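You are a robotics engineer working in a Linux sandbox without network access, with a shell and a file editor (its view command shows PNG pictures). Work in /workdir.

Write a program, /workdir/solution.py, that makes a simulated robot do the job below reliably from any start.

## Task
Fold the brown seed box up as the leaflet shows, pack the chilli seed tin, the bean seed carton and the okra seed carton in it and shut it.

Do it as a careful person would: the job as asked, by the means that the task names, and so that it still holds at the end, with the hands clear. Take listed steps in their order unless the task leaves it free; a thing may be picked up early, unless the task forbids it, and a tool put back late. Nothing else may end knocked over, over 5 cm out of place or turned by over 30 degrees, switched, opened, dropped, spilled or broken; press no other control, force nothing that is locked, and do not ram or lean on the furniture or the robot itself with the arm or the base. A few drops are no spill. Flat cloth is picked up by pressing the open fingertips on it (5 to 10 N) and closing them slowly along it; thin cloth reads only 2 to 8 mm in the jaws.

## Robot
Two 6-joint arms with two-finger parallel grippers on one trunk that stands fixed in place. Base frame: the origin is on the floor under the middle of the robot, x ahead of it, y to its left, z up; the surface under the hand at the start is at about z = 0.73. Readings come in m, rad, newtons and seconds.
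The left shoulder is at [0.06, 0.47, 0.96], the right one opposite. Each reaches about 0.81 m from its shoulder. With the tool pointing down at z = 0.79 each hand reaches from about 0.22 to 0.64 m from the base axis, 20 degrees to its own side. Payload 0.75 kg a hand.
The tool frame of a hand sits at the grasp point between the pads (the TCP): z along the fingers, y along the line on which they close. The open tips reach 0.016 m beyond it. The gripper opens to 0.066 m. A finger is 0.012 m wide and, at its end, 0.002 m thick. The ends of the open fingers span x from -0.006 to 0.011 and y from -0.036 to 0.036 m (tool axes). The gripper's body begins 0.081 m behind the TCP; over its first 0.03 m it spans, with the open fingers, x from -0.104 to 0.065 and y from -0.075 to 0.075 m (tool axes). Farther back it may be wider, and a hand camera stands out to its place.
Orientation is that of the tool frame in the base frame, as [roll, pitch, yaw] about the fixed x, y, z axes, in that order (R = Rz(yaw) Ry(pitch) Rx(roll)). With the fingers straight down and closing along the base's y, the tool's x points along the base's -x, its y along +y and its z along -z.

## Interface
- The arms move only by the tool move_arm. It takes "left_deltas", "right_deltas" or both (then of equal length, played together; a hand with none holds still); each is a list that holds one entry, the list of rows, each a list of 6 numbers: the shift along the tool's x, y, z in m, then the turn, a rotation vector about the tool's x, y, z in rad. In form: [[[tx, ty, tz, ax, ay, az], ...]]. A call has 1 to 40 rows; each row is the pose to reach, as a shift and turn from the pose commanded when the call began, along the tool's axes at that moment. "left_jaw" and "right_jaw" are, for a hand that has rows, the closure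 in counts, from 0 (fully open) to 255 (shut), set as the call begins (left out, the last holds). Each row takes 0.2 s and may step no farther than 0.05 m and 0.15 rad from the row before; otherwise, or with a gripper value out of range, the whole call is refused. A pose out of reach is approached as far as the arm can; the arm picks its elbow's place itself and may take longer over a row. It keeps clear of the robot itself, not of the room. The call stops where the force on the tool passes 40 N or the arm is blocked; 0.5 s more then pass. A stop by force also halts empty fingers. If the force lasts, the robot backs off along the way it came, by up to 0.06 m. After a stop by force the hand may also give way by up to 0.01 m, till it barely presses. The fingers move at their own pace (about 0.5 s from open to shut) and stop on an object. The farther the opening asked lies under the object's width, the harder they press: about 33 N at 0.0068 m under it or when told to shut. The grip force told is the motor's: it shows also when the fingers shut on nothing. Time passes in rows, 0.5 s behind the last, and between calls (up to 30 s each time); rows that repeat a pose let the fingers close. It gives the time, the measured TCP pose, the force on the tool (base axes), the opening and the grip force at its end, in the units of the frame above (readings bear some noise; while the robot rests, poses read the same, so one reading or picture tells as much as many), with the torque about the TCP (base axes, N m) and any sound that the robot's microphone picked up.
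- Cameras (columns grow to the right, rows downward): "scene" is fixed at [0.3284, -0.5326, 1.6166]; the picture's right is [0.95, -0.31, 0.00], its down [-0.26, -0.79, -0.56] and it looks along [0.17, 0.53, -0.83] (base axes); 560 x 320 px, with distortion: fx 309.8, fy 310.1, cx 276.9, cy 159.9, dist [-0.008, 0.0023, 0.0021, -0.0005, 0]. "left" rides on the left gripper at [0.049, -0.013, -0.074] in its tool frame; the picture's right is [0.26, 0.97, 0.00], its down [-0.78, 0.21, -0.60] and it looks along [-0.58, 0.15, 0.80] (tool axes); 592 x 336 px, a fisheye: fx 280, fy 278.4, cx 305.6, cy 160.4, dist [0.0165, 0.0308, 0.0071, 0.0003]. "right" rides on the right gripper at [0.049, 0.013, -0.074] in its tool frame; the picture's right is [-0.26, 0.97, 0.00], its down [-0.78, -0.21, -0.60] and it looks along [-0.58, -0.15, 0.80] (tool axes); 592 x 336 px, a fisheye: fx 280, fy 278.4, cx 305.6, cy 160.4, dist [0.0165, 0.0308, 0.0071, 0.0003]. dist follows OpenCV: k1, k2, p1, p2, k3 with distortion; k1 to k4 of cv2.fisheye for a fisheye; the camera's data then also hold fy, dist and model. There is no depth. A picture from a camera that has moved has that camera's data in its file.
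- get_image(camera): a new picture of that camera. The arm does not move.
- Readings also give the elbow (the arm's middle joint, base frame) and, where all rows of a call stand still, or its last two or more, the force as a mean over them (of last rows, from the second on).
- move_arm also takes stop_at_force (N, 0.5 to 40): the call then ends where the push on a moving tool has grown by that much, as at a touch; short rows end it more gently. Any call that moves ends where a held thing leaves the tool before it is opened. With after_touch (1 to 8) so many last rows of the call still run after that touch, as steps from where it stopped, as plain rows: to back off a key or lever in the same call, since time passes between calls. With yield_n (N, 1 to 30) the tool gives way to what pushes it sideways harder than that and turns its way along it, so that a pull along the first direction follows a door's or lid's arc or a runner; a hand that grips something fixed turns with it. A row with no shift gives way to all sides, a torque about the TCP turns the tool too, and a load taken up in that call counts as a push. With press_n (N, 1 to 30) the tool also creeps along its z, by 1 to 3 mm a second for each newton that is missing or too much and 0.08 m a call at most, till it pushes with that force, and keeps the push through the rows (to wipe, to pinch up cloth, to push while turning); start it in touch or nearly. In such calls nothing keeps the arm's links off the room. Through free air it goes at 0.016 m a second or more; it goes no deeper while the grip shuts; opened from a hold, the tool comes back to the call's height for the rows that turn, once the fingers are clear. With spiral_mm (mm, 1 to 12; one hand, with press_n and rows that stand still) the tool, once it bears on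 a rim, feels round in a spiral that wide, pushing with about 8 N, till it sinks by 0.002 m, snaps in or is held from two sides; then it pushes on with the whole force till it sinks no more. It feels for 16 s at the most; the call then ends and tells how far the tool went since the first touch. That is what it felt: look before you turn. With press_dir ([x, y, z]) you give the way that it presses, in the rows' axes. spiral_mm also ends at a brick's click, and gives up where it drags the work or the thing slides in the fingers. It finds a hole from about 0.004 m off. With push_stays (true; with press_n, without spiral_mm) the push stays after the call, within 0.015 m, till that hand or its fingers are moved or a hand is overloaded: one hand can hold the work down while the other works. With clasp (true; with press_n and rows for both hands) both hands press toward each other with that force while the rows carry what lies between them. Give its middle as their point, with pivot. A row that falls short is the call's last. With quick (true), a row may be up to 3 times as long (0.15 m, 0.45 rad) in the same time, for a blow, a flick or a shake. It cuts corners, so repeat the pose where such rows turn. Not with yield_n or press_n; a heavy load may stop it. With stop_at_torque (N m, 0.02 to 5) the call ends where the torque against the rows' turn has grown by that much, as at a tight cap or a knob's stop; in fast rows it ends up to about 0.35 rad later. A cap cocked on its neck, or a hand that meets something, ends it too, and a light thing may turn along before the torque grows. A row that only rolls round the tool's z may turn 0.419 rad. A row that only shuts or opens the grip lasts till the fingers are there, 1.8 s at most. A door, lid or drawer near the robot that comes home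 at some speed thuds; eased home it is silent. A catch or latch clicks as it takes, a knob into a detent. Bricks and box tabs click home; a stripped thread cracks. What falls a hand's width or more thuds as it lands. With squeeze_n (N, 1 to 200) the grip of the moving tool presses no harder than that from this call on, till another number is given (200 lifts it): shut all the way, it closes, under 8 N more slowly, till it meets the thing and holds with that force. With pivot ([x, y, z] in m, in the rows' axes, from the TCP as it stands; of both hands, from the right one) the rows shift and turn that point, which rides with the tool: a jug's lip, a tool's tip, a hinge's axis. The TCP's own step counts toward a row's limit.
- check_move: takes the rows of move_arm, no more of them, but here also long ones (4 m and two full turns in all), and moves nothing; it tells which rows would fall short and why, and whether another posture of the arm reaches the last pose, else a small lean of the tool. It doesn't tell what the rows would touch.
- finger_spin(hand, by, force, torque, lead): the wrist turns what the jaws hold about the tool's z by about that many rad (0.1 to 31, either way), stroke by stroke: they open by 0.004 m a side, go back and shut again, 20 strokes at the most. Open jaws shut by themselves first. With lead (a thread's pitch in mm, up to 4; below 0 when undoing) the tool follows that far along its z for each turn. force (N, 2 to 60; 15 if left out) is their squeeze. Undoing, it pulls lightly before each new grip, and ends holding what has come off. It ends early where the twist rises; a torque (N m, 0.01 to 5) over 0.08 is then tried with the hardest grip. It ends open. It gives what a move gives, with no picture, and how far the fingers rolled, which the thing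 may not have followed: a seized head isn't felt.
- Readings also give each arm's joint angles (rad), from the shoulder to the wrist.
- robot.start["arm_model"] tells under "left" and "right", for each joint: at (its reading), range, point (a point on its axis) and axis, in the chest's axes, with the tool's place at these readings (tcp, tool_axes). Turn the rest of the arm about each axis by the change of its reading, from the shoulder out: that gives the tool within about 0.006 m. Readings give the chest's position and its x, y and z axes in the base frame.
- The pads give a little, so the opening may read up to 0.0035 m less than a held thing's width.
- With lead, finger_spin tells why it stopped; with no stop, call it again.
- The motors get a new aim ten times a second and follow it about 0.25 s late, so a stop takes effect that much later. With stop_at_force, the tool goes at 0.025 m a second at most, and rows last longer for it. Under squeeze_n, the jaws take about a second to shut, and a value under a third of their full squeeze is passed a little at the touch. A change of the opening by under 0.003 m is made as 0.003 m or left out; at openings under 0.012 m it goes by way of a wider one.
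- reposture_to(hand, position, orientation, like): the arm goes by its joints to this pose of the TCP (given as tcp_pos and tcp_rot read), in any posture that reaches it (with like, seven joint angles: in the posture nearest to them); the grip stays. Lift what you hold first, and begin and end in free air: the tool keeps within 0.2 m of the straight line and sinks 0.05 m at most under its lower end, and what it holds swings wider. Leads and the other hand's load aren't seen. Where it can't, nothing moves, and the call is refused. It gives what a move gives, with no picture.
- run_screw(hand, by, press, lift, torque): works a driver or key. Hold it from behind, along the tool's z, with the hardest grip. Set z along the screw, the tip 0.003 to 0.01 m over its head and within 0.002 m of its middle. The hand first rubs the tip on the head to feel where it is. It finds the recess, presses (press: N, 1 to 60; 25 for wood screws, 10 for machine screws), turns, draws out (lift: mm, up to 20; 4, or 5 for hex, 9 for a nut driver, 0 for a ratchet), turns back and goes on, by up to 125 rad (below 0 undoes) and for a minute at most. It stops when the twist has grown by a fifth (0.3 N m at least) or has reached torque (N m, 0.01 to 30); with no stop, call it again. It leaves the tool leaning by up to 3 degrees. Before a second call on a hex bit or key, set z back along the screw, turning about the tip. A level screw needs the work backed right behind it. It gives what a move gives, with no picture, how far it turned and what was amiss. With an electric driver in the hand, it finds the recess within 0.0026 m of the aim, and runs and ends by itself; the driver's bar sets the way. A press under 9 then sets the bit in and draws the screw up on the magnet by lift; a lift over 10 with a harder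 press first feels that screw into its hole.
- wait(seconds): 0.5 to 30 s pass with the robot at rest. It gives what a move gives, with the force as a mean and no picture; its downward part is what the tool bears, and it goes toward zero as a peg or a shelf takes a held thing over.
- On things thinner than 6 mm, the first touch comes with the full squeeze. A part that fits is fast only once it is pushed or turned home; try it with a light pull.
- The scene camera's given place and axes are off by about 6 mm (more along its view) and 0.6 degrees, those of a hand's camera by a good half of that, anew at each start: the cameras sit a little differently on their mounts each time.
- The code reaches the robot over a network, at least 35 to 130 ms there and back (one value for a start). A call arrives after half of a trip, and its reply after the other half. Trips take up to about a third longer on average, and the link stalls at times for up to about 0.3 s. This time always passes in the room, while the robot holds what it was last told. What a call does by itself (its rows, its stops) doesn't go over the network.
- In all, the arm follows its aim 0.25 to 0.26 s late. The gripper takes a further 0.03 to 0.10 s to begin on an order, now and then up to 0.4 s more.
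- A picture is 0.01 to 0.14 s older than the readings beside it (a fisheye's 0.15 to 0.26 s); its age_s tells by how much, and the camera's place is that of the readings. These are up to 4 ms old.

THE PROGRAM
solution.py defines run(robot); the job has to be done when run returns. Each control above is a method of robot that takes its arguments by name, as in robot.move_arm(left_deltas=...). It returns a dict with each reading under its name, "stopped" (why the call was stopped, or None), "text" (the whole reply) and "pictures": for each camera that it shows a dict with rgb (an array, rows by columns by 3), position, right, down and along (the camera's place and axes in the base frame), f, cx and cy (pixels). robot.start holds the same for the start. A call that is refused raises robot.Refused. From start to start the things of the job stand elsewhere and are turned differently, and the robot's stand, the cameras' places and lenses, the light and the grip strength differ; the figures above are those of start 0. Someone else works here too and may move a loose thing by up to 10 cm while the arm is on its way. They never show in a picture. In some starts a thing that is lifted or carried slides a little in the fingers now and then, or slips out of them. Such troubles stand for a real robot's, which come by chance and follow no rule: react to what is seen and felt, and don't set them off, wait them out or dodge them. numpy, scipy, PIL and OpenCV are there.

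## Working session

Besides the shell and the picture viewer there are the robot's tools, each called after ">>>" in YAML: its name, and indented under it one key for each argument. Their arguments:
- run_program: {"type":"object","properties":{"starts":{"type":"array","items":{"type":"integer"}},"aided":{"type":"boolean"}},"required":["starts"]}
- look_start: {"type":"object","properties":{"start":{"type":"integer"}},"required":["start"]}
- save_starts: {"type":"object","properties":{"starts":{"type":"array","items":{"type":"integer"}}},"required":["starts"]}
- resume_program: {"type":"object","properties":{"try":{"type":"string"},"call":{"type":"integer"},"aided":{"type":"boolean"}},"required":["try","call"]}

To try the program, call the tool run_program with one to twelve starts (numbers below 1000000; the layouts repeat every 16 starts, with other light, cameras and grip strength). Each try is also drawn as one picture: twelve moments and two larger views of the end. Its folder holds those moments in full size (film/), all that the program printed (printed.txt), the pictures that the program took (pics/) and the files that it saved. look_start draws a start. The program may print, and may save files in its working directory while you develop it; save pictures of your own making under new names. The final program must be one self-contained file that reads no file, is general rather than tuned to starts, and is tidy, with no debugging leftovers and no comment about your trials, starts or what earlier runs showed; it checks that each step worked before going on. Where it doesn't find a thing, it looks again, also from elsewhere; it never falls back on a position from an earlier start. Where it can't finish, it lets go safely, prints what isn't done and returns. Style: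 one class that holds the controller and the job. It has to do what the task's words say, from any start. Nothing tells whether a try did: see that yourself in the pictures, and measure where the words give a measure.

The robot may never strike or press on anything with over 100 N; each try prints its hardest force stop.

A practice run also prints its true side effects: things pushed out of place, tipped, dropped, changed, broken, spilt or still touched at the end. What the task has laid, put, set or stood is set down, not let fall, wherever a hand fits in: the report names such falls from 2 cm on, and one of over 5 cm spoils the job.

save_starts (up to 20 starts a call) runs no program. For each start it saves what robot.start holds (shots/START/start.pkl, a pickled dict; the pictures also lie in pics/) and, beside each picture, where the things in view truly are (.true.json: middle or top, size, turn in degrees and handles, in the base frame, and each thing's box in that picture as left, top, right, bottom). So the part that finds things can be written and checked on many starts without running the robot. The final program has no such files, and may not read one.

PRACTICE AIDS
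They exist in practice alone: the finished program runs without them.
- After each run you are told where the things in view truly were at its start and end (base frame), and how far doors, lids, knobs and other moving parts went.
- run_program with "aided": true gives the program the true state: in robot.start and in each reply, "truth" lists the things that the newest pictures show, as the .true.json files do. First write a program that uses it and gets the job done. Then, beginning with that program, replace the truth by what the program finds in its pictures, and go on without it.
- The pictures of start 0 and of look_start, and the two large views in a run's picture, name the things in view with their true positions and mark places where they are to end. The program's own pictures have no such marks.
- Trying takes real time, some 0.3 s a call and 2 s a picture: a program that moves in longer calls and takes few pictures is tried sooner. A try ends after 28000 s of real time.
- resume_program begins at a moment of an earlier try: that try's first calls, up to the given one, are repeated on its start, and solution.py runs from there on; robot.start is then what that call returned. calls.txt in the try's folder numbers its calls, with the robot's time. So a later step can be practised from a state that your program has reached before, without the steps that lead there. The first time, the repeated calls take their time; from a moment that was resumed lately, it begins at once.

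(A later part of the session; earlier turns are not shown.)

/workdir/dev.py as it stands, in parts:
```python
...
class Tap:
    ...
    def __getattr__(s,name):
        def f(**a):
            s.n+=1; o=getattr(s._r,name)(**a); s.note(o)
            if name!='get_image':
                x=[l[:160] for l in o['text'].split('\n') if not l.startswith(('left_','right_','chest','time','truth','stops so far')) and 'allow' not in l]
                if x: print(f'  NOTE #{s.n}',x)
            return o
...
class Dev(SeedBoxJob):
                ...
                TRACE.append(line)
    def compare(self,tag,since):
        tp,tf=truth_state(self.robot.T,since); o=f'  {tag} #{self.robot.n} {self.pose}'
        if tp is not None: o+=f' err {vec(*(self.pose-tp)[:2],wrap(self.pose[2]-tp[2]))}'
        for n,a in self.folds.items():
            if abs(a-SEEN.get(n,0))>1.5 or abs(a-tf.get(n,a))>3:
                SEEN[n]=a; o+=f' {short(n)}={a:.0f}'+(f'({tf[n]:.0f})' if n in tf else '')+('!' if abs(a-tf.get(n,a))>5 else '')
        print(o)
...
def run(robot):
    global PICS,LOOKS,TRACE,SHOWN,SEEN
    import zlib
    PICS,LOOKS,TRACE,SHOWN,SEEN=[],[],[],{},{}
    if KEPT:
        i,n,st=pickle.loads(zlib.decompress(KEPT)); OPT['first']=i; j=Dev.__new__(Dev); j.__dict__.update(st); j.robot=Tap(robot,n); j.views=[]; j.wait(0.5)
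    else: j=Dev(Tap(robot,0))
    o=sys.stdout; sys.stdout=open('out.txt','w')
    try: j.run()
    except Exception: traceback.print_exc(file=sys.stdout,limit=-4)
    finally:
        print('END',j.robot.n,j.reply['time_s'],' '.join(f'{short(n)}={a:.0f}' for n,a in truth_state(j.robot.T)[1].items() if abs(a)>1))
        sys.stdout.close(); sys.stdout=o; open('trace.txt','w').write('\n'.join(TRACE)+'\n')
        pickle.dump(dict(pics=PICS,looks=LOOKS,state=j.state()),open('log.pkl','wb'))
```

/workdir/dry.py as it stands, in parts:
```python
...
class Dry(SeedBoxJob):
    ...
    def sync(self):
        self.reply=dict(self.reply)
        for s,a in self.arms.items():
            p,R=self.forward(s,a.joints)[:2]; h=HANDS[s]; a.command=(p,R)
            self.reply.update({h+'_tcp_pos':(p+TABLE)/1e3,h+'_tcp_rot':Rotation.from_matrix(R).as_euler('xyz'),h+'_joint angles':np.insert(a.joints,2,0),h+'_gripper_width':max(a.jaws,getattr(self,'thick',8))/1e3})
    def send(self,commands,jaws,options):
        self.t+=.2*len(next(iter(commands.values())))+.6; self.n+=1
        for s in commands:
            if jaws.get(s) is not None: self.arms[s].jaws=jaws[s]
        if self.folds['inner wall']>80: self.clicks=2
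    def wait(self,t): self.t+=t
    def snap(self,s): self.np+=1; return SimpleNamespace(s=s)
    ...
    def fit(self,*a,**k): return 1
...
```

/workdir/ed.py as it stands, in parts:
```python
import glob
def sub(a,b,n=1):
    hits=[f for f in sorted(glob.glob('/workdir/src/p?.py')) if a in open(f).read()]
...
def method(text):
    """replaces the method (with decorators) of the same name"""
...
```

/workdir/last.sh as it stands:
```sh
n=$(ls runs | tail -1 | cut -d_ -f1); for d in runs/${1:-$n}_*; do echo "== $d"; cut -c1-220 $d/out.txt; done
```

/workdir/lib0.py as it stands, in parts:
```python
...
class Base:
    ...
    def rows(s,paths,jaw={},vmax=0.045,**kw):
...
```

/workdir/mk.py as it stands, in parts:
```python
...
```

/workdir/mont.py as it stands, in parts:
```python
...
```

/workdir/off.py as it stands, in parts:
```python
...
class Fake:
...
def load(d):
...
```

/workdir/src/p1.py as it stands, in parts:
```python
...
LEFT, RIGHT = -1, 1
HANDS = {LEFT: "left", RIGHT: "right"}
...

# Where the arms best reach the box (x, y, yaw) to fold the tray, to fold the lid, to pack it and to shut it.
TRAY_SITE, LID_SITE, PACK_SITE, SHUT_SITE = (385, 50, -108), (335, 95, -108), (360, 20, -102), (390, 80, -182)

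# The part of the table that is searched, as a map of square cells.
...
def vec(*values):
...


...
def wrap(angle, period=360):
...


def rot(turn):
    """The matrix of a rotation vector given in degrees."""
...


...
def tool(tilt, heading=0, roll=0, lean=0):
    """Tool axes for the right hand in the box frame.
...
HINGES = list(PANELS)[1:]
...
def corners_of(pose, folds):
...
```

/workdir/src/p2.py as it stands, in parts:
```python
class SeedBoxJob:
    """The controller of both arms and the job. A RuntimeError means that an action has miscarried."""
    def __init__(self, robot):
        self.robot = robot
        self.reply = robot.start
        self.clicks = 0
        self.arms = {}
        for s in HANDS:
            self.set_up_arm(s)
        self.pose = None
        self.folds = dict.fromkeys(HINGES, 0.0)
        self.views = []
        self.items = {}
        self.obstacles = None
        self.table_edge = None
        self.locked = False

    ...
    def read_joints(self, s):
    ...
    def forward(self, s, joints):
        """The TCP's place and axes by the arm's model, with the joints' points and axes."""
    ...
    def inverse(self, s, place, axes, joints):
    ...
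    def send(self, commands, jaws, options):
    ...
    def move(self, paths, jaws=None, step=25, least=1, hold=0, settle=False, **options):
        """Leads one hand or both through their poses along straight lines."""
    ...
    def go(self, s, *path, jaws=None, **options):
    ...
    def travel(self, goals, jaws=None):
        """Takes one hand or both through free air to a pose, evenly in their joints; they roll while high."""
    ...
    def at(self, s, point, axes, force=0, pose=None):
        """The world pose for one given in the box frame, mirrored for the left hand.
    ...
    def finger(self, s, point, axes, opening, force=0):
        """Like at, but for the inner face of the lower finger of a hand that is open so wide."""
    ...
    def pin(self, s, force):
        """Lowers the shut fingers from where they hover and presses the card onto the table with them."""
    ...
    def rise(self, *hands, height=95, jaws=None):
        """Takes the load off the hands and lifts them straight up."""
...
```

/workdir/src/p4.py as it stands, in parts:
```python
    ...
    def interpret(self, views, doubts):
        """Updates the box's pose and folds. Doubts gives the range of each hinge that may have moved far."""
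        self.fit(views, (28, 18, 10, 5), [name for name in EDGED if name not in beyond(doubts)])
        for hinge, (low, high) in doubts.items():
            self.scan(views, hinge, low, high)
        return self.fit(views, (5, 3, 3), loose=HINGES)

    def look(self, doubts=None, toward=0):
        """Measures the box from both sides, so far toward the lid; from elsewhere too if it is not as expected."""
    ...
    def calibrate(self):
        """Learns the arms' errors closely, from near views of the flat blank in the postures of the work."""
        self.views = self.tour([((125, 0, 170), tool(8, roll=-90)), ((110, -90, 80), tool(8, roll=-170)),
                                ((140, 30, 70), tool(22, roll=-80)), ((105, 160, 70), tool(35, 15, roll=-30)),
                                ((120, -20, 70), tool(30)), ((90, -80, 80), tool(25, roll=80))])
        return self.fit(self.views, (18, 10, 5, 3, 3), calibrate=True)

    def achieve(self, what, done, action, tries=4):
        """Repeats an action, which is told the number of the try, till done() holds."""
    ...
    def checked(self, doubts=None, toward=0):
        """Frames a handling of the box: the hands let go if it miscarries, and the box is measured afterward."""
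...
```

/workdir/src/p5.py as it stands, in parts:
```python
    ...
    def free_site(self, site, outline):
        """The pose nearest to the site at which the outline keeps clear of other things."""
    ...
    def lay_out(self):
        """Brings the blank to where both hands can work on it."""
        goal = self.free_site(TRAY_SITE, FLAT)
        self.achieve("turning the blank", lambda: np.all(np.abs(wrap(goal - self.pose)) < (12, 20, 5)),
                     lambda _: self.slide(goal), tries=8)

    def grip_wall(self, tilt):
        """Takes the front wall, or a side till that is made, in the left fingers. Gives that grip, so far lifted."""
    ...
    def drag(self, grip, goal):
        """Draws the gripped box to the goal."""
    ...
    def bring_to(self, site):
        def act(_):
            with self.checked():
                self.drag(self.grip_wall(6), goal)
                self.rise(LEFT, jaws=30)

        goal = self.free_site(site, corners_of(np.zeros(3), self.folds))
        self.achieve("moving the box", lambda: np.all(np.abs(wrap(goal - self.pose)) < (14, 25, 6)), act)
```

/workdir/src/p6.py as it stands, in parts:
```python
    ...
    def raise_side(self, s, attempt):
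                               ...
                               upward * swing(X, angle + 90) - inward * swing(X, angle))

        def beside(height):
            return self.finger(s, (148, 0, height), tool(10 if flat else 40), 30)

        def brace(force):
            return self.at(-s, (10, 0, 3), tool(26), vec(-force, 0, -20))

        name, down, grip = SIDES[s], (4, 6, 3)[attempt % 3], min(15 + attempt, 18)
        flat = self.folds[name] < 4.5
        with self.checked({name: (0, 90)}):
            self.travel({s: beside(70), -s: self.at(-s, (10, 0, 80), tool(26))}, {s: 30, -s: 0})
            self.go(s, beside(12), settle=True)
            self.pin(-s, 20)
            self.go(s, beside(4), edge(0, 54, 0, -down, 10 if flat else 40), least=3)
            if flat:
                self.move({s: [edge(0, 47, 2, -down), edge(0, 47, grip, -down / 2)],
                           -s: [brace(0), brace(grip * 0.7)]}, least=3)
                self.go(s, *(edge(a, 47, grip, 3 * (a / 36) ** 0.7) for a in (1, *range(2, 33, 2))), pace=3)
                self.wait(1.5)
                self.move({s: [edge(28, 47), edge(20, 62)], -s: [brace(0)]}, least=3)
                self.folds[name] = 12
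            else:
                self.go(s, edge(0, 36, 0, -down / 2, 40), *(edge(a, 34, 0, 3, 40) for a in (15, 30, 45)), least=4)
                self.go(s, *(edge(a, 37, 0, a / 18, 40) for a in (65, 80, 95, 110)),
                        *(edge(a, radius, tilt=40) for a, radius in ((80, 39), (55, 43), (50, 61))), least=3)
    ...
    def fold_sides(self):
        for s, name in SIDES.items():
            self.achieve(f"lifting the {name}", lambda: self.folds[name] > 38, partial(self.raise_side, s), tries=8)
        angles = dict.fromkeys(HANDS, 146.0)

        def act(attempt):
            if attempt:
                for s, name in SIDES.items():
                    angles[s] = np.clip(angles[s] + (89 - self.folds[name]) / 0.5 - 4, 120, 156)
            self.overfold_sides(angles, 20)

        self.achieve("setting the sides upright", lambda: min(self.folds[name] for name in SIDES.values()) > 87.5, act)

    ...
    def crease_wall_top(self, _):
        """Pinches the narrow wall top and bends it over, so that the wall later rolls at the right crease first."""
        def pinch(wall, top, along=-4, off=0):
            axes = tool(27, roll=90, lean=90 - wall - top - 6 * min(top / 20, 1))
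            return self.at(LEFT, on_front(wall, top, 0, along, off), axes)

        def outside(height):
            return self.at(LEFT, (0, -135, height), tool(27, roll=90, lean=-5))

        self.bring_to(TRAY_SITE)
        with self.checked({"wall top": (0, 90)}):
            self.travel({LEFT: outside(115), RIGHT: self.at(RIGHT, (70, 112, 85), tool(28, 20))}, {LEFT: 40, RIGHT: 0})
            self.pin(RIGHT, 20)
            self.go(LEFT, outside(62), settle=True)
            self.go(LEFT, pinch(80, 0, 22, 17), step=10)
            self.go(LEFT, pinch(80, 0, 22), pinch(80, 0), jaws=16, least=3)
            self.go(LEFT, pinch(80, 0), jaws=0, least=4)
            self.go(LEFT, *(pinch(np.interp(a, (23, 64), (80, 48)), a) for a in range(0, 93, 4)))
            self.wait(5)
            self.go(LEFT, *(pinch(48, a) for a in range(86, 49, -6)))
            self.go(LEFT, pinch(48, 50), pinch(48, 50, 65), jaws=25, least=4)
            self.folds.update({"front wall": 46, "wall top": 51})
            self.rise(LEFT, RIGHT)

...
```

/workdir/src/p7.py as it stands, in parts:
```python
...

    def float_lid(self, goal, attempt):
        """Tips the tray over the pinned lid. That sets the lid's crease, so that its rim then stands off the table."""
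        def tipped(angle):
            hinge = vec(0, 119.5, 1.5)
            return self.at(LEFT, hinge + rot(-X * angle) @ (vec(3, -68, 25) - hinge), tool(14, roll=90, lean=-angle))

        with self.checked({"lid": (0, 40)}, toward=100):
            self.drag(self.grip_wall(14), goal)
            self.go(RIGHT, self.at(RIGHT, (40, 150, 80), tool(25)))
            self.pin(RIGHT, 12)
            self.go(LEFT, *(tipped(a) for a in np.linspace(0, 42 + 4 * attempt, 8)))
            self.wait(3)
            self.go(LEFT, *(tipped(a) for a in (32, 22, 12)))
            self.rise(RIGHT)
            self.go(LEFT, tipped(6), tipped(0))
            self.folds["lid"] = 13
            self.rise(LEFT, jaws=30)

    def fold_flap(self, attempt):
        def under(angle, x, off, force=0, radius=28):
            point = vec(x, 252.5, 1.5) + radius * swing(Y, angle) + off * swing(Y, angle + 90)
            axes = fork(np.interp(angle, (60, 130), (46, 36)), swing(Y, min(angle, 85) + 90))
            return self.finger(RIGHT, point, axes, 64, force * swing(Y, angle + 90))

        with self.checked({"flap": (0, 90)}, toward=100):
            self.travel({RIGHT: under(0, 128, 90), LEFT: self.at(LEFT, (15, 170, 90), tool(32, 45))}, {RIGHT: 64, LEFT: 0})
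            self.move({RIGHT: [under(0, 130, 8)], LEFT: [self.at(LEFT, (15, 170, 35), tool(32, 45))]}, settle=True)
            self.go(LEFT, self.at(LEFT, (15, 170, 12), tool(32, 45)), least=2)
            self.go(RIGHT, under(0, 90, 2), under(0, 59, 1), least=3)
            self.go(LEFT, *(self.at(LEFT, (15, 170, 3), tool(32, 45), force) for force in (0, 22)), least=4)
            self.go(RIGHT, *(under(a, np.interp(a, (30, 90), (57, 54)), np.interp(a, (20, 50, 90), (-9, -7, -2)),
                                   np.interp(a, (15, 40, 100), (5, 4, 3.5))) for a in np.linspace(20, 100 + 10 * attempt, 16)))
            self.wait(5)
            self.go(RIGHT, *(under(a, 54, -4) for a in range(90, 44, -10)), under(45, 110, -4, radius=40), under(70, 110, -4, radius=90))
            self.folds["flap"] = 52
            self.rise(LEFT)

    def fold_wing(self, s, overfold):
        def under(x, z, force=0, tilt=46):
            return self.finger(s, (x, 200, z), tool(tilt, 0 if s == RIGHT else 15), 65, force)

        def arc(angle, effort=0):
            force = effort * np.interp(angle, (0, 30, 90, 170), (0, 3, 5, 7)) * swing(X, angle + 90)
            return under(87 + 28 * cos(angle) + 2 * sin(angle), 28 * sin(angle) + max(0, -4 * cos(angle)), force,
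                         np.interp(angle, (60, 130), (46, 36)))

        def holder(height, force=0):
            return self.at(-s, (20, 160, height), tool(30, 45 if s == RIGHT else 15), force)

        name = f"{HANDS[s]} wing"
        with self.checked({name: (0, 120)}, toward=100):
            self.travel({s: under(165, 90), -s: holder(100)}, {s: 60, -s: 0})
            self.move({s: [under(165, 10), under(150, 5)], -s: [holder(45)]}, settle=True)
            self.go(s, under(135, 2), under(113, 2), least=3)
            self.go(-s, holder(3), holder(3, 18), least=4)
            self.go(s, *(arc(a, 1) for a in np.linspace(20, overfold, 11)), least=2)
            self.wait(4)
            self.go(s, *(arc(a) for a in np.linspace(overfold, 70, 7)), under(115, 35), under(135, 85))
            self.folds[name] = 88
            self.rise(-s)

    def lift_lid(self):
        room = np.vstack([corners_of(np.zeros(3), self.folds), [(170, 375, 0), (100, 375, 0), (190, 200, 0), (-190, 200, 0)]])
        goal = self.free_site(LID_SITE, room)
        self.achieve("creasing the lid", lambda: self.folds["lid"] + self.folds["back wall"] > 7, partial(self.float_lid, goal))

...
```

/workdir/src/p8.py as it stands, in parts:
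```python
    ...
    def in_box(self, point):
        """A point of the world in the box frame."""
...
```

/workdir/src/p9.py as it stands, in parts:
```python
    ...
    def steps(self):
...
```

```bash
cd /workdir; for s in 208 243; do grep -E "^#(7[0-9]|8[0-9]) " runs/064_start$s/trace.txt | cut -c1-170; echo; done;  grep -E "^#(9[1-9]|10[0-1]) " runs/064_start231/trace.txt | cut -c1-170; grep -E "^#(12[1-9]|13[01]) " runs/064_start243/trace.txt | cut -c1-170; grep overfold runs/064_start231/trace.txt | cut -c1-190 | grep ls=; sed -n 86,87p runs/064_start208/calls.txt | cut -c1-1500
```

```text
#70 raise_side | l -137,1,78 e -0,1,-2 F -0,2,4 w30 | r 11,-1,82 e 1,-1,2 F 15,-3,3 w0 | box 1,5,-0 t0 
#71 raise_side | l -138,-0,21 e -2,-0,-1 F -1,-10,5 w30 | box 1,5,-0 t0 
#72 pin | r 9,-3,17 e -1,-3,2 F 13,-3,4 w0 | box 1,5,-0 t0 
#73 pin | r 10,-3,3 e 0,-3,-0 F -5,1,19 w0 | box 1,4,-0 t0 
#74 raise_side | l -137,1,10 e -3,1,-0 F -5,-15,15 w29 | box 1,4,-0 t0 
#75 raise_side | l -105,0,33 e -1,0,-2 F -1,12,-12 w31 | box 2,5,-0 t0 ls=42
#76 raise_side | l -119,1,57 e 0,1,1 F 2,11,-7 w30 | box 2,4,-0 t0 ls=54
#77 rise | l -120,0,96 e -1,0,1 F 0,-1,-7 w30 | r 11,-0,92 e 1,-0,-3 F 2,-0,-6 w0 | box 1,5,-0 t0 
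#78 photograph | l -122,-12,172 e 2,-0,2 F 1,-0,-8 w66 | r 125,13,169 e 1,1,-1 F -10,3,-3 w66 | box 1,5,-0 t0 
#81 raise_side | r 132,-1,72 e -2,-1,-1 F -1,1,4 w30 | l -9,1,80 e 1,1,-0 F -4,-6,4 w0 | box 1,5,-0 t0 
#82 raise_side | r 132,-2,14 e -1,-2,-1 F -4,-0,4 w30 | box 1,5,-0 t0 
#83 pin | l -7,-1,15 e 3,-1,-0 F -2,-6,5 w0 | box 1,5,-0 t0 
#84 pin | l -8,-2,2 e 2,-2,-1 F 2,5,20 w0 | box 0,5,-0 t0 
#85 raise_side | r 134,-1,3 e 3,-1,-0 F 11,-3,12 w31 | box 0,5,-0 t0 
#86 raise_side | r 114,2,4 e -10,2,1 F -4,1,-1 w34 | l -10,-2,3 e -0,-2,-0 F 1,3,-2 w0 | box -8,5,1 t0 
#87 rise | l -6,2,152 e 4,4,12 F 1,-0,-7 w46 | r 110,4,149 e -4,2,9 F 1,0,-7 w46 | box -21,9,-0 t0 
#88 photograph | l -124,-12,182 e 1,1,12 F 6,13,-1 w66 | r 122,13,183 e -2,1,13 F 3,-2,-6 w66 | box -21,9,-0 t0 

#70 raise_side | l -136,0,79 e 1,0,-1 F -0,4,4 w30 | r 8,-0,80 e -2,-0,0 F 2,0,4 w0 | box -1,6,0 t0 
#71 raise_side | l -137,-1,22 e -0,-1,0 F -1,-12,6 w30 | box -1,6,0 t0 
#72 pin | r 11,-4,15 e 1,-4,0 F 9,-3,4 w0 | box -1,6,0 t0 
#73 pin | r 12,-3,2 e 2,-3,-1 F -3,-0,19 w0 | box 0,5,0 t0 
#74 raise_side | l -137,1,10 e -3,1,0 F -7,-6,16 w29 | box 1,4,0 t0 
#75 raise_side | l -109,1,33 e -5,1,-1 F -5,7,-9 w31 | box 2,4,0 t0 ls=38
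#76 raise_side | l -120,1,56 e -0,1,-1 F 2,11,-8 w30 | box 2,4,0 t0 ls=52
#77 rise | l -121,1,93 e -1,1,-2 F 0,-2,-8 w30 | r 11,1,94 e 1,1,-1 F 2,-1,-6 w0 | box -1,6,0 t0 
#78 photograph | l -125,-7,169 e -0,0,-1 F -1,-0,-9 w66 | r 125,8,169 e 0,1,-1 F -15,6,-2 w66 | box -1,6,0 t0 
#81 raise_side | r 133,0,72 e -0,0,-1 F -3,1,4 w30 | l -11,0,81 e -1,0,1 F -6,-12,3 w0 | box -2,5,0 t0 
#82 raise_side | r 135,1,13 e 2,1,-1 F -3,2,4 w30 | box -2,5,0 t0 
#83 pin | l -8,-1,17 e 2,-1,2 F -1,-2,4 w0 | box -2,5,0 t0 
#84 pin | l -8,-1,2 e 2,-1,-1 F 0,1,20 w0 | box -1,5,0 t0 
#85 raise_side | r 134,-0,2 e 4,-0,-1 F 10,-2,11 w31 | box -1,5,0 t0 
#86 raise_side | r 120,1,4 e -3,1,1 F -1,1,4 w37 | l -9,-0,3 e 1,-0,0 F 1,2,-1 w0 | box -2,6,0 t0 
#87 rise | l -6,2,149 e 3,2,9 F -0,-2,-7 w49 | r 117,2,150 e -3,1,10 F 1,1,-7 w48 | box -16,9,-1 t0 
#88 photograph | l -123,-6,180 e 1,1,10 F 7,17,-0 w66 | r 123,9,184 e -2,2,14 F 3,-1,-6 w66 | box -16,9,-1 t0 

#91 raise_side | r 133,-1,74 e -0,-1,1 F -1,1,5 w30 | l -11,2,80 e -1,2,0 F -2,-6,4 w0 | box 1,3,-0 t0 
#92 raise_side | r 132,-3,15 e -2,-3,-0 F -2,0,5 w30 | box 1,3,-0 t0 
#93 pin | l -11,-3,13 e -1,-3,-2 F -4,-10,5 w0 | box 1,3,-0 t0 
#94 pin | l -10,-0,1 e -0,-0,-2 F -1,4,24 w0 | box 1,3,-0 t0 
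#95 raise_side | r 133,-4,2 e 2,-4,-1 F 15,-5,12 w30 | box 1,3,-0 t0 
#96 raise_side | r 113,1,4 e -11,1,1 F 22,-3,5 w32 | l -9,-1,2 e 1,-1,-1 F -14,-8,20 w0 | box -8,3,1 t0 
#97 raise_side | r 107,1,23 e -9,1,-5 F 13,-1,-9 w32 | box -11,3,1 t0 rs=24
#99 raise_side | r 135,-1,24 e 0,-1,-1 F -14,4,-6 w30 | l -8,-1,1 e 2,-1,-2 F 3,9,23 w0 | box -11,3,2 t0 rs=8
#100 rise | r 135,1,95 e 0,1,0 F -0,0,-7 w30 | l -9,0,92 e 1,0,-3 F 0,-3,-7 w0 | box -11,3,2 t0 
#101 photograph | l -126,-12,170 e -1,-0,-0 F 3,13,-2 w66 | r 124,13,172 e -0,1,2 F -7,1,-4 w66 | box -11,3,2 t0 
#121 raise_side | r 133,-3,72 e -0,-3,-1 F 2,0,3 w30 | l -11,-1,80 e -1,-1,0 F -2,-4,4 w0 | box -2,4,0 t0 
#122 raise_side | r 133,-2,15 e 0,-2,1 F -3,2,4 w30 | box -2,4,0 t0 
#123 pin | l -8,-2,13 e 2,-2,-2 F -3,-10,6 w0 | box -2,4,0 t0 
#124 pin | l -8,-1,2 e 2,-1,-1 F -1,6,28 w0 | box -2,4,0 t0 
#125 raise_side | r 134,-1,2 e 3,-1,-1 F 11,-4,12 w31 | box -2,4,0 t0 
#126 raise_side | r 114,3,4 e -10,3,1 F 35,-7,6 w34 | l -9,-2,3 e 1,-2,-0 F -17,-10,28 w0 | box -10,5,1 t0 
#127 raise_side | r 110,3,29 e -6,3,1 F 4,-0,-5 w34 | box -14,5,1 t0 
#129 raise_side | r 152,8,19 e 17,8,-5 F -10,2,-6 w34 | l -23,5,3 e -13,5,-0 F 3,4,2 w0 | box -22,8,0 t0 
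#130 rise | r 148,11,90 e 13,11,-5 F 2,-1,-7 w34 | l -27,16,121 e -17,16,26 F -0,-3,-8 w0 | box -23,8,0 t0 
#131 photograph | l -138,0,195 e -17,8,25 F 3,13,-2 w66 | r 138,20,166 e 9,9,-4 F 2,-0,-7 w66 | box -23,8,0 t0 
#117 overfold_sides | l -64,-2,25 e -0,-2,1 F -11,-13,16 w0 | r 64,2,27 e 0,2,4 F 19,-4,11 w0 | box 3,2,1 t0 ls=139 lfe=-4 lbe=-4 rs=139 rfe=-3 rbe=-3
#119 overfold_sides | l -112,1,31 e 1,1,-1 F 1,2,4 w0 | r 113,-1,31 e 0,-1,0 F -13,3,-6 w0 | box 2,3,-0 t0 ls=88 lfe=-10 lbe=-11 rs=85 rfe=-0 rbe=-0
#126 overfold_sides | l -63,-3,23 e 0,-3,-1 F -9,-10,14 w0 | r 62,1,26 e -0,1,5 F 20,-3,15 w0 | box -0,3,-1 t0 ls=144 lfe=-15 lbe=-15 rs=140 rfe=-4 rbe=-4
#128 overfold_sides | l -112,1,33 e 1,1,1 F 0,3,3 w0 | r 113,-1,32 e -0,-1,0 F -12,3,-7 w0 | box 1,4,-1 t0 ls=89 lfe=-13 lbe=-14 rs=87 rfe=-8 rbe=-9
#135 overfold_sides | l -63,-4,23 e 2,-4,-2 F -8,-10,9 w0 | r 61,0,24 e -1,0,3 F 17,-3,16 w0 | box 2,2,-0 t0 ls=144 lfe=-16 lbe=-17 rs=144 rfe=-13 rbe=-13
#137 overfold_sides | l -111,-1,31 e 2,-1,-0 F 0,4,4 w0 | r 112,-1,32 e -1,-1,0 F -13,3,-7 w0 | box 1,3,-0 t0 ls=89 lfe=-13 lbe=-14 rs=89
86 162.3 s move_arm
87 165.4 s move_arm
```

```bash
cd /workdir; python3 - <<'E'
t=open('dev.py').read()
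t=t.replace("    def compare(self,tag,since):","""    def send(self,commands,jaws,options):
        SeedBoxJob.send(self,commands,jaws,options)
        for s in commands:
            q=self.read_joints(s); qc=self.inverse(s,*self.arms[s].command,q)[0]; tcp,_,P,A=self.forward(s,q); h=HANDS[s]
            TAU.append((self.robot.n,s,q,qc-q,np.cross(A,tcp-P)@self.reply[h+'_contact_force']/1e3+A@self.reply[h+'_torque']))
    def compare(self,tag,since):""")
t=t.replace("global PICS,","global TAU,PICS,").replace("    PICS,LOOKS,TRACE,SHOWN,SEEN=","    TAU=[]; PICS,LOOKS,TRACE,SHOWN,SEEN=").replace("dict(pics=PICS,","dict(tau=TAU,pics=PICS,")
t=t.replace("if x: print(f'  NOTE #{s.n}',x)","if x and 'stopped' not in x[0]: print(f'  NOTE #{s.n}',x)")
t=t.replace("if abs(a-SEEN.get(n,0))>1.5 or abs(a-tf.get(n,a))>3:","if abs(a-SEEN.get(n,0))>2.5 or abs(a-tf.get(n,a))>4:")
open('dev.py','w').write(t)
E
cat > x.py <<'E'
def exp(self):
    for s in (RIGHT,LEFT):
        E=lambda r,f,d: self.finger(s, vec(91.5+r, 0, 0.5), tool(10), 30, vec(-f,0,-d))
        B=lambda f:self.at(-s, (10, 0, 3), tool(26), vec(-f, 0, -20))
        self.travel({s: self.finger(s,(148,0,70),tool(10),30), -s: self.at(-s, (10, 0, 80), tool(26))}, {s: 30, -s: 0})
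        self.go(s,self.finger(s,(148,0,12),tool(10),30),settle=True); self.pin(-s,20)
        self.go(s,E(54,0,0),E(54,0,4),least=3)
        for f in (0,2,4,6,8,10,12): self.move({s:[E(47,f,3)],-s:[B(f*.7)]},least=2)
        self.move({s:[E(47,0,0),E(60,0,0)],-s:[B(0)]},least=2); self.rise(s,-s); self.look()
E
python3 mk.py keep=runs/064_start243/keep3.pkl exp=x.py
```

```text
resume runs/064_start243 call 56
```

>>> resume_program:
  try: "064_start243"
  call: 56
  aided: true

```text
start 243: the program ran to its end; ended at 143 s after 35 calls; force stops 0; side effects: none; picture: runs/065_start243/film.png
truly, at the start (base frame, m): brown seed box middle [0.348, 0.059, 0.731], turned -46.0 degrees; chilli seed tin middle [0.335, 0.298, 0.74], turned -112.0 degrees; brown seed box inside top [0.349, 0.06, 0.733], turned -46.0 degrees; bean seed carton middle [0.29, -0.266, 0.74], turned -103.0 degrees; okra seed carton middle [0.384, -0.312, 0.74], turned -104.0 degrees; brown seed box back wall middle [0.416, 0.126, 0.731], turned to -0.0 degrees (shut 90.0, open 0.0); brown seed box lid middle [0.481, 0.189, 0.731], turned to -0.0 degrees (shut 90.0, open 0.0); brown seed box left back ear middle [0.336, 0.208, 0.731], turned to 0.0 degrees (shut 90.0, open 0.0); brown seed box right back ear middle [0.496, 0.042, 0.731], turned to 0.0 degrees (shut 90.0, open 0.0); brown seed box left side middle [0.267, 0.142, 0.731], turned to 0.0 degrees (shut 90.0, open 0.0); brown seed box left lid wing middle [0.41, 0.266, 0.731], turned to 0.0 degrees (shut 90.0, open 0.0); brown seed box right side middle [0.428, -0.024, 0.731], turned to 0.0 degrees (shut 90.0, open 0.0); brown seed box right lid wing middle [0.557, 0.115, 0.731], turned to 0.0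 degrees (shut 90.0, open 0.0); brown seed box front wall middle [0.279, -0.008, 0.731], turned to -0.0 degrees (shut 90.0, open 0.0); brown seed box lid flap middle [0.543, 0.249, 0.731], turned to -0.0 degrees (shut 90.0, open 0.0); brown seed box right front ear middle [0.358, -0.092, 0.731], turned to -0.0 degrees (shut 90.0, open 0.0)
truly, at the end (base frame, m): brown seed box middle [0.39, 0.052, 0.732], turned -107.0 degrees; chilli seed tin middle [0.335, 0.298, 0.74], turned -112.0 degrees; brown seed box inside top [0.392, 0.052, 0.733], turned -107.0 degrees; bean seed carton middle [0.29, -0.266, 0.74], turned -103.0 degrees; okra seed carton middle [0.384, -0.312, 0.74], turned -104.0 degrees; brown seed box left side middle [0.424, 0.163, 0.732], turned to 0.0 degrees (shut 90.0, open 0.0); brown seed box right side middle [0.356, -0.058, 0.732], turned to 0.1 degrees (shut 90.0, open 0.0); brown seed box left front ear middle [0.33, 0.191, 0.732], turned to 0.0 degrees (shut 90.0, open 0.0); brown seed box right back ear middle [0.447, -0.086, 0.732], turned to 0.0 degrees (shut 90.0, open 0.0); brown seed box left back ear middle [0.515, 0.135, 0.732], turned to 0.0 degrees (shut 90.0, open 0.0); brown seed box right front ear middle [0.263, -0.03, 0.732], turned to 0.1 degrees (shut 90.0, open 0.0); brown seed box front wall middle [0.298, 0.08, 0.732], turned to 0.0 degrees (shut 90.0, open 0.0); brown seed box back wall middle [0.482, 0.024, 0.732], turned to -0.0 degrees (shut 90.0, open 0.0); brown seed box wall top middle [0.272, 0.088, 0.732], turned to -0.0 degrees (shut 90.0, open 0.0); brown seed box right lid wing middle [0.54, -0.103, 0.732], turned to 0.0 degrees (shut 90.0, open 0.0); brown seed box inner wall middle [0.246, 0.096, 0.732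], turned to -0.0 degrees (shut 90.0, open 0.0)
truly, parts that move: brown seed box back wall turns from 90 (shut) to 0 (open) degrees: -0 at the start, -0 to -0 on the way, -0 at the end; brown seed box lid turns from 90 (shut) to 0 (open) degrees: -0 at the start, -0 to -0 on the way, -0 at the end; brown seed box left back ear turns from 90 (shut) to 0 (open) degrees: 0 at the start, 0 to 0 on the way, 0 at the end; brown seed box right back ear turns from 90 (shut) to 0 (open) degrees: 0 at the start, 0 to 0.1 on the way, 0 at the end; brown seed box left side turns from 90 (shut) to 0 (open) degrees: 0 at the start, -0.1 to 0 on the way, 0 at the end; brown seed box left lid wing turns from 90 (shut) to 0 (open) degrees: 0 at the start, 0 to 0 on the way, 0 at the end; brown seed box right side turns from 90 (shut) to 0 (open) degrees: 0 at the start, 0 to 0.1 on the way, 0.1 at the end; brown seed box right lid wing turns from 90 (shut) to 0 (open) degrees: 0 at the start, 0 to 0 on the way, 0 at the end
```

```bash
cd /workdir; sh last.sh; grep exp runs/065*/trace.txt | cut -c1-150; python3 - <<'E'
from off import *
import glob
L=pickle.load(open(glob.glob('runs/065*')[0]+'/log.pkl','rb'))
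for n,s,q,d,t in L['tau']:
    if s==1 and n<72: print(n,q,(d*1e3).round(),t)
E
```

```text
== runs/065_start243
  look0 q0.97 #74 [385.2  52.6 253. ] err [-4.8  0.6 -0. ] rfe=3(0)
  look1 q0.98 #91 [385.4  52.6 253. ] err [-4.6  0.6 -0. ] iw=3(-0) rfe=4(0)
END 91 142.9 
#58 exp | r 133,1,72 e 0,1,-1 F 12,-5,2 w29 | l -10,-0,79 e 0,-0,-1 F -8,-14,2 w0 | box -2,5,0 t0 
#59 exp | r 135,1,15 e 2,1,0 F -3,1,4 w29 | box -2,5,0 t0 
#62 exp | r 131,1,2 e 0,1,-1 F 6,-1,9 w30 | box -2,5,0 t0 
#63 exp | r 130,1,2 e 6,1,-1 F 22,-5,14 w32 | l -9,-1,2 e 1,-1,-1 F 2,7,21 w0 | box -2,5,0 t0 
#64 exp | r 128,1,2 e 5,1,-1 F 18,-3,13 w32 | l -9,-1,2 e 1,-1,-1 F -2,3,22 w0 | box -2,5,0 t0 
#65 exp | r 124,0,2 e 0,0,-1 F 15,-3,8 w31 | l -9,-1,2 e 1,-1,-1 F -2,6,23 w0 | box -2,5,0 t0 
#66 exp | r 123,1,3 e -1,1,-0 F 20,-3,10 w32 | l -9,-1,2 e 1,-1,-1 F -5,1,23 w0 | box -2,5,0 t0 
#67 exp | r 122,1,3 e -2,1,-0 F 17,-3,15 w34 | l -9,-1,2 e 1,-1,-1 F -8,-6,22 w0 | box -2,5,0 t0 
#68 exp | r 122,1,3 e -2,1,-0 F 23,-3,15 w34 | l -9,-1,2 e 1,-1,-1 F -9,-2,22 w0 | box -2,5,0 t0 
#69 exp | r 121,1,3 e -3,1,-0 F 31,-6,15 w35 | l -9,-1,2 e 1,-1,-1 F -11,-5,22 w0 | box -2,5,0 t0 
#70 exp | r 137,0,5 e -0,0,2 F -13,5,-6 w30 | l -9,-1,2 e 1,-1,-1 F -1,-2,23 w0 | box -2,5,0 t0 
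#75 exp | l -133,-0,72 e -0,-0,-0 F 1,3,5 w31 | r 10,-1,80 e -0,-1,-0 F 14,-4,3 w0 | box -1,5,0 t0 
#76 exp | l -134,-0,14 e -1,-0,-0 F 0,4,5 w31 | box -1,5,0 t0 
#79 exp | l -130,-1,2 e 0,-1,-1 F -2,-7,8 w31 | box 0,4,0 t0 
#80 exp | l -130,-1,2 e -6,-1,-1 F -9,-14,10 w31 | r 13,-3,2 e 3,-3,-1 F 1,-0,19 w0 | box 0,4,0 t0 
#81 exp | l -127,-1,2 e -3,-1,-1 F -9,-13,8 w31 | r 13,-4,2 e 3,-4,-1 F -7,3,20 w0 | box 0,4,0 t0 
#82 exp | l -122,-1,2 e 2,-1,-1 F -7,-14,5 w31 | r 13,-4,2 e 3,-4,-1 F 5,-0,23 w0 | box 0,4,0 t0 
#83 exp | l -122,-1,2 e 2,-1,-1 F -9,-6,8 w32 | r 13,-4,2 e 3,-4,-1 F -2,3,20 w0 | box 0,4,0 t0 
#84 exp | l -121,-1,3 e 2,-1,-1 F -11,-8,8 w32 | r 13,-3,2 e 3,-3,-1 F 0,3,24 w0 | box 0,4,0 t0 
#85 exp | l -121,-1,3 e 2,-1,-1 F -13,-11,5 w32 | r 12,-3,2 e 2,-3,-1 F 5,2,26 w0 | box 0,4,0 t0 
#86 exp | l -121,-1,3 e 3,-1,-0 F -15,-14,7 w33 | r 12,-3,2 e 2,-3,-1 F 25,-5,27 w0 | box 0,4,0 t0 
#87 exp | l -137,-1,3 e 0,-1,-0 F 5,15,-8 w31 | r 13,-4,2 e 3,-4,-1 F -10,4,21 w0 | box 0,4,0 t0 
58 [0.91 0.53 1.65 0.1  0.76 1.11] [  0.  -4. -14.  -4.   6.   4.] [ 0.22  0.74  4.04 -0.05  2.18  0.02]
59 [0.91 0.65 1.67 0.12 0.63 1.09] [ 2.  1. -4. -1. -2.  2.] [ 0.09 -2.27 -1.9   0.   -0.37 -0.04]
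62 [0.91 0.69 1.65 0.12 0.61 1.09] [ 3.  3. -8.  1.  2.  6.] [-0.48 -3.19  0.17 -0.11  0.97 -0.03]
63 [0.91 0.7  1.62 0.11 0.64 1.1 ] [  8.   3. -12.   3. -13.   6.] [-1.25 -2.06  5.51 -0.48  3.92 -0.02]
64 [0.91 0.7  1.62 0.1  0.64 1.11] [  7.   1. -13.  12. -21.  -3.] [-1.2  -2.13  4.44 -0.59  3.75 -0.14]
65 [0.92 0.7  1.62 0.11 0.63 1.11] [  7.  -3. -12.   2. -17.   2.] [-0.96 -0.6   4.27 -0.54  3.07 -0.14]
66 [0.92 0.7  1.61 0.1  0.63 1.11] [  7.  -6. -12.  10. -27.  -5.] [-1.51 -0.47  5.72 -0.5   3.96 -0.03]
67 [0.92 0.7  1.61 0.1  0.62 1.12] [  9.  -7. -17.  13. -29.  -7.] [-1.46 -2.99  3.86 -0.41  3.78  0.01]
68 [0.92 0.7  1.61 0.1  0.62 1.11] [ 10.  -8. -21.  15. -36.  -4.] [-1.98 -1.78  6.15 -0.65  4.94 -0.03]
69 [0.92 0.7  1.61 0.1  0.62 1.11] [ 13. -10. -23.  15. -45.  -3.] [-1.89 -0.21  9.39 -0.76  6.39 -0.05]
70 [0.91 0.67 1.68 0.12 0.6  1.08] [ -2. -41.   4.   2. -10.   2.] [-0.08  0.38 -3.8   0.08 -2.15 -0.  ]
71 [0.9  0.48 1.65 0.09 0.81 1.12] [  1. -41. -16.  -1.   7.   4.] [ 0.22  3.11  2.25 -0.05  0.3  -0.02]
```

```bash
cd /workdir; cat > e1.py <<'E'
from ed import *
sub("min(15 + attempt, 18)\n","(15 if s == LEFT else 10) + min(attempt, 3)\n")
sub("brace(grip * 0.7)","brace(9)")
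sub("        self.views = []\n        self.items","        self.creased = []\n        self.views = []\n        self.items")
sub("        return self.fit(views, (5, 3, 3), loose=HINGES)","""        self.creased += [hinge for hinge in doubts if hinge not in self.creased]
        return self.fit(views, (5, 3, 3), loose=self.creased)""")
sub('''with self.checked({"wall top": (0, 90)}):''','''with self.checked({"front wall": (20, 70), "wall top": (0, 90), "inner wall": (0, 0)}):''')
E
python3 e1.py
cat > reach.py <<'E'
"""reach.py: per action, max wrist reach / min tip x / max |q6| at the nominal site and their slopes"""
from dry import *
import copy
class R(Dry):
    def play(self,rows,jaws,settle,**k):
        who=[f.name for f in traceback.extract_stack() if f.name not in('play','move','go','travel','<lambda>','photograph','tour','<listcomp>','pin','rise')][-1]
        SeedBoxJob.play(self,rows,jaws,settle,**k)
        if who not in('look','slide','stand_off','locate'):
          for s,path in rows.items():
            for p,A,_ in path:
                if p[2]<125: self.rec.setdefault((self.cur,who,s,tuple(self.pose.round())),[]).append(np.r_[self.in_box(p),self.in_box(p-200*A[:,2])])
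        self.sync()
j=R(Fake(pickle.load(open('shots/0/start.pkl','rb')))); j.k=0; j.t=j.n=j.np=0; j.rec={}
for i,(name,f) in enumerate(j.steps()):
    j.cur=i; f()
for (i,who,s,pose),P in j.rec.items():
    P=np.array(P)
    def far(d):
        p=vec(*pose)+d; W=P[:,3:]@rot(Z*p[2]).T+vec(*p[:2],0); return np.linalg.norm(W-j.arms[s].points[1],axis=1).max()
    mx=(P[:,:3]@rot(Z*pose[2]).T)[:,0].min()+pose[0]
    if far(0)>545 or mx<240: print(i,who,HANDS[s],vec(*pose),'far %.0f'%far(0),'d/dx10 %.0f d/dy10 %.0f d/dyaw5 %.0f'%tuple(far(vec(*d))-far(0) for d in((10,0,0),(0,10,0),(0,0,5))),'minx %.0f'%mx)
E
python3 reach.py
```

```text
    [479.22  34.35 167.83] 0
   slid [389.22  44.35 227.24] goal [ 385.   50. -108.] clear [14. 25.] 14.0
   slid [385.  50. 252.] goal [ 385.   50. -108.] clear [25. 25.] 25.0
2 calibrate left [385.  50. 252.] far 575 d/dx10 9 d/dy10 -4 d/dyaw5 -21 minx 333
4 fold_ear left [385.  50. 252.] far 560 d/dx10 8 d/dy10 -6 d/dyaw5 -14 minx 299
5 raise_front right [385.  50. 252.] far 579 d/dx10 4 d/dy10 9 d/dyaw5 -6 minx 334
8 float_lid right [ 335.   95. -108.] far 553 d/dx10 7 d/dy10 7 d/dyaw5 17 minx 415
9 fold_flap right [ 335.   95. -108.] far 578 d/dx10 8 d/dy10 5 d/dyaw5 29 minx 524
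9 fold_wing right [ 335.   95. -108.] far 554 d/dx10 7 d/dy10 7 d/dyaw5 19 minx 451
9 fold_wing left [ 335.   95. -108.] far 568 d/dx10 9 d/dy10 -5 d/dyaw5 -16 minx 481
11 transfer right [ 360.   20. -102.] far 551 d/dx10 5 d/dy10 9 d/dyaw5 -1 minx 304
13 transfer left [ 360.   20. -102.] far 548 d/dx10 6 d/dy10 -8 d/dyaw5 -4 minx 397
```

```bash
cd /workdir; cat > e1.py <<'E'
from ed import *
sub("""# Where the arms best reach the box (x, y, yaw) to fold the tray, to fold the lid, to pack it and to shut it.
TRAY_SITE, LID_SITE, PACK_SITE, SHUT_SITE = (385, 50, -108), (335, 95, -108), (360, 20, -102), (390, 80, -182)
""","""# Where the arms best reach the box (x, y, yaw) for each part of the job, and how near to that it has to be.
TRAY_SITE, PACK_SITE, SHUT_SITE = (378, 28, -105), (360, 20, -102), (390, 80, -182)
LID_SITES = {RIGHT: (335, 85, -112), LEFT: (335, 80, -100)}
NEAR = (11, 18, 4)
# Points of the box frame up to which the fingers need the table free when they go under the lid.
ELBOW_ROOM = [(150, 300, 0), (190, 200, 0), (-190, 200, 0)]
""")
sub("< (12, 20, 5))","< NEAR)"); sub("< (14, 25, 6)), act)","< NEAR), act)")
sub("((105, 160, 70), tool(35","((105, 140, 70), tool(35")
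method('''
    def bring_to(self, site, room=()):
        def act(_):
            with self.checked():
                self.drag(self.grip_wall(6), goal)
                self.rise(LEFT, jaws=30)

        goal = self.free_site(site, np.vstack([corners_of(np.zeros(3), self.folds), *room]))
        self.achieve("moving the box", lambda: np.all(np.abs(wrap(goal - self.pose)) < NEAR), act)
''')
method('''
    def lift_lid(self):
        self.achieve("creasing the lid", lambda: self.folds["lid"] + self.folds["back wall"] > 7, self.float_lid)
''')
sub("def float_lid(self, goal, attempt):","def float_lid(self, attempt):")
sub('''        with self.checked({"lid": (0, 40)}, toward=100):
            self.drag(self.grip_wall(14), goal)
''','''        self.bring_to(LID_SITES[RIGHT], ELBOW_ROOM)
        with self.checked({"lid": (0, 40)}, toward=100):
            self.grip_wall(14)
''')
sub('''        with self.checked({"flap": (0, 90)}, toward=100):''','''        self.bring_to(LID_SITES[RIGHT], ELBOW_ROOM)
        self.lift_lid()
        with self.checked({"flap": (0, 90)}, toward=100):''')
sub('''        with self.checked({name: (0, 120)}, toward=100):''','''        self.lift_lid()
        self.bring_to(LID_SITES[s], ELBOW_ROOM)
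        with self.checked({name: (0, 120)}, toward=100):''')
sub("angles = dict.fromkeys(HANDS, 146.0)","angles = dict.fromkeys(HANDS, 150.0)")
sub("/ 0.5 - 4, 120, 156)","/ 0.5 - 2, 120, 158)")
E
python3 e1.py; python3 reach.py; python3 dry.py 0 last=14; python3 mk.py last=10
```

```text
    [479.22  34.35 167.83] 0
   slid [379.22  24.35 225.94] goal [ 378.   28. -105.] clear [14. 25.] 14.0
   slid [378.  28. 255.] goal [ 378.   28. -105.] clear [25. 25.] 25.0
2 calibrate left [378.  28. 255.] far 547 d/dx10 9 d/dy10 -5 d/dyaw5 -21 minx 320
4 fold_ear left [378.  28. 255.] far 559 d/dx10 8 d/dy10 -6 d/dyaw5 -14 minx 288
5 raise_front right [378.  28. 255.] far 553 d/dx10 4 d/dy10 9 d/dyaw5 -5 minx 323
9 fold_flap right [ 335.   85. -112.] far 550 d/dx10 9 d/dy10 5 d/dyaw5 29 minx 517
9 fold_wing left [ 335.   80. -100.] far 549 d/dx10 9 d/dy10 -5 d/dyaw5 -18 minx 521
9 fold_wing right [ 335.   80. -100.] far 568 d/dx10 7 d/dy10 7 d/dyaw5 15 minx 431
11 transfer right [ 360.   20. -102.] far 551 d/dx10 5 d/dy10 9 d/dyaw5 -1 minx 304
13 transfer left [ 360.   20. -102.] far 548 d/dx10 6 d/dy10 -8 d/dyaw5 -4 minx 397
LAYOUT 0
    [479.22  34.35 167.83] 0
   slid [379.22  24.35 225.94] goal [ 378.   28. -105.] clear [14. 25.] 14.0
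   slid [378.  28. 255.] goal [ 378.   28. -105.] clear [25. 25.] 25.0
    look:761 GAP23
```

```bash
cd /workdir; sed -i 's/LEFT: (335, 80, -100)/LEFT: (330, 70, -102)/' src/p1.py; python3 mk.py last=10; tail -2 solution.py | cut -c1-100
```

```text
OPT={'last': 10}
KEPT=None
```

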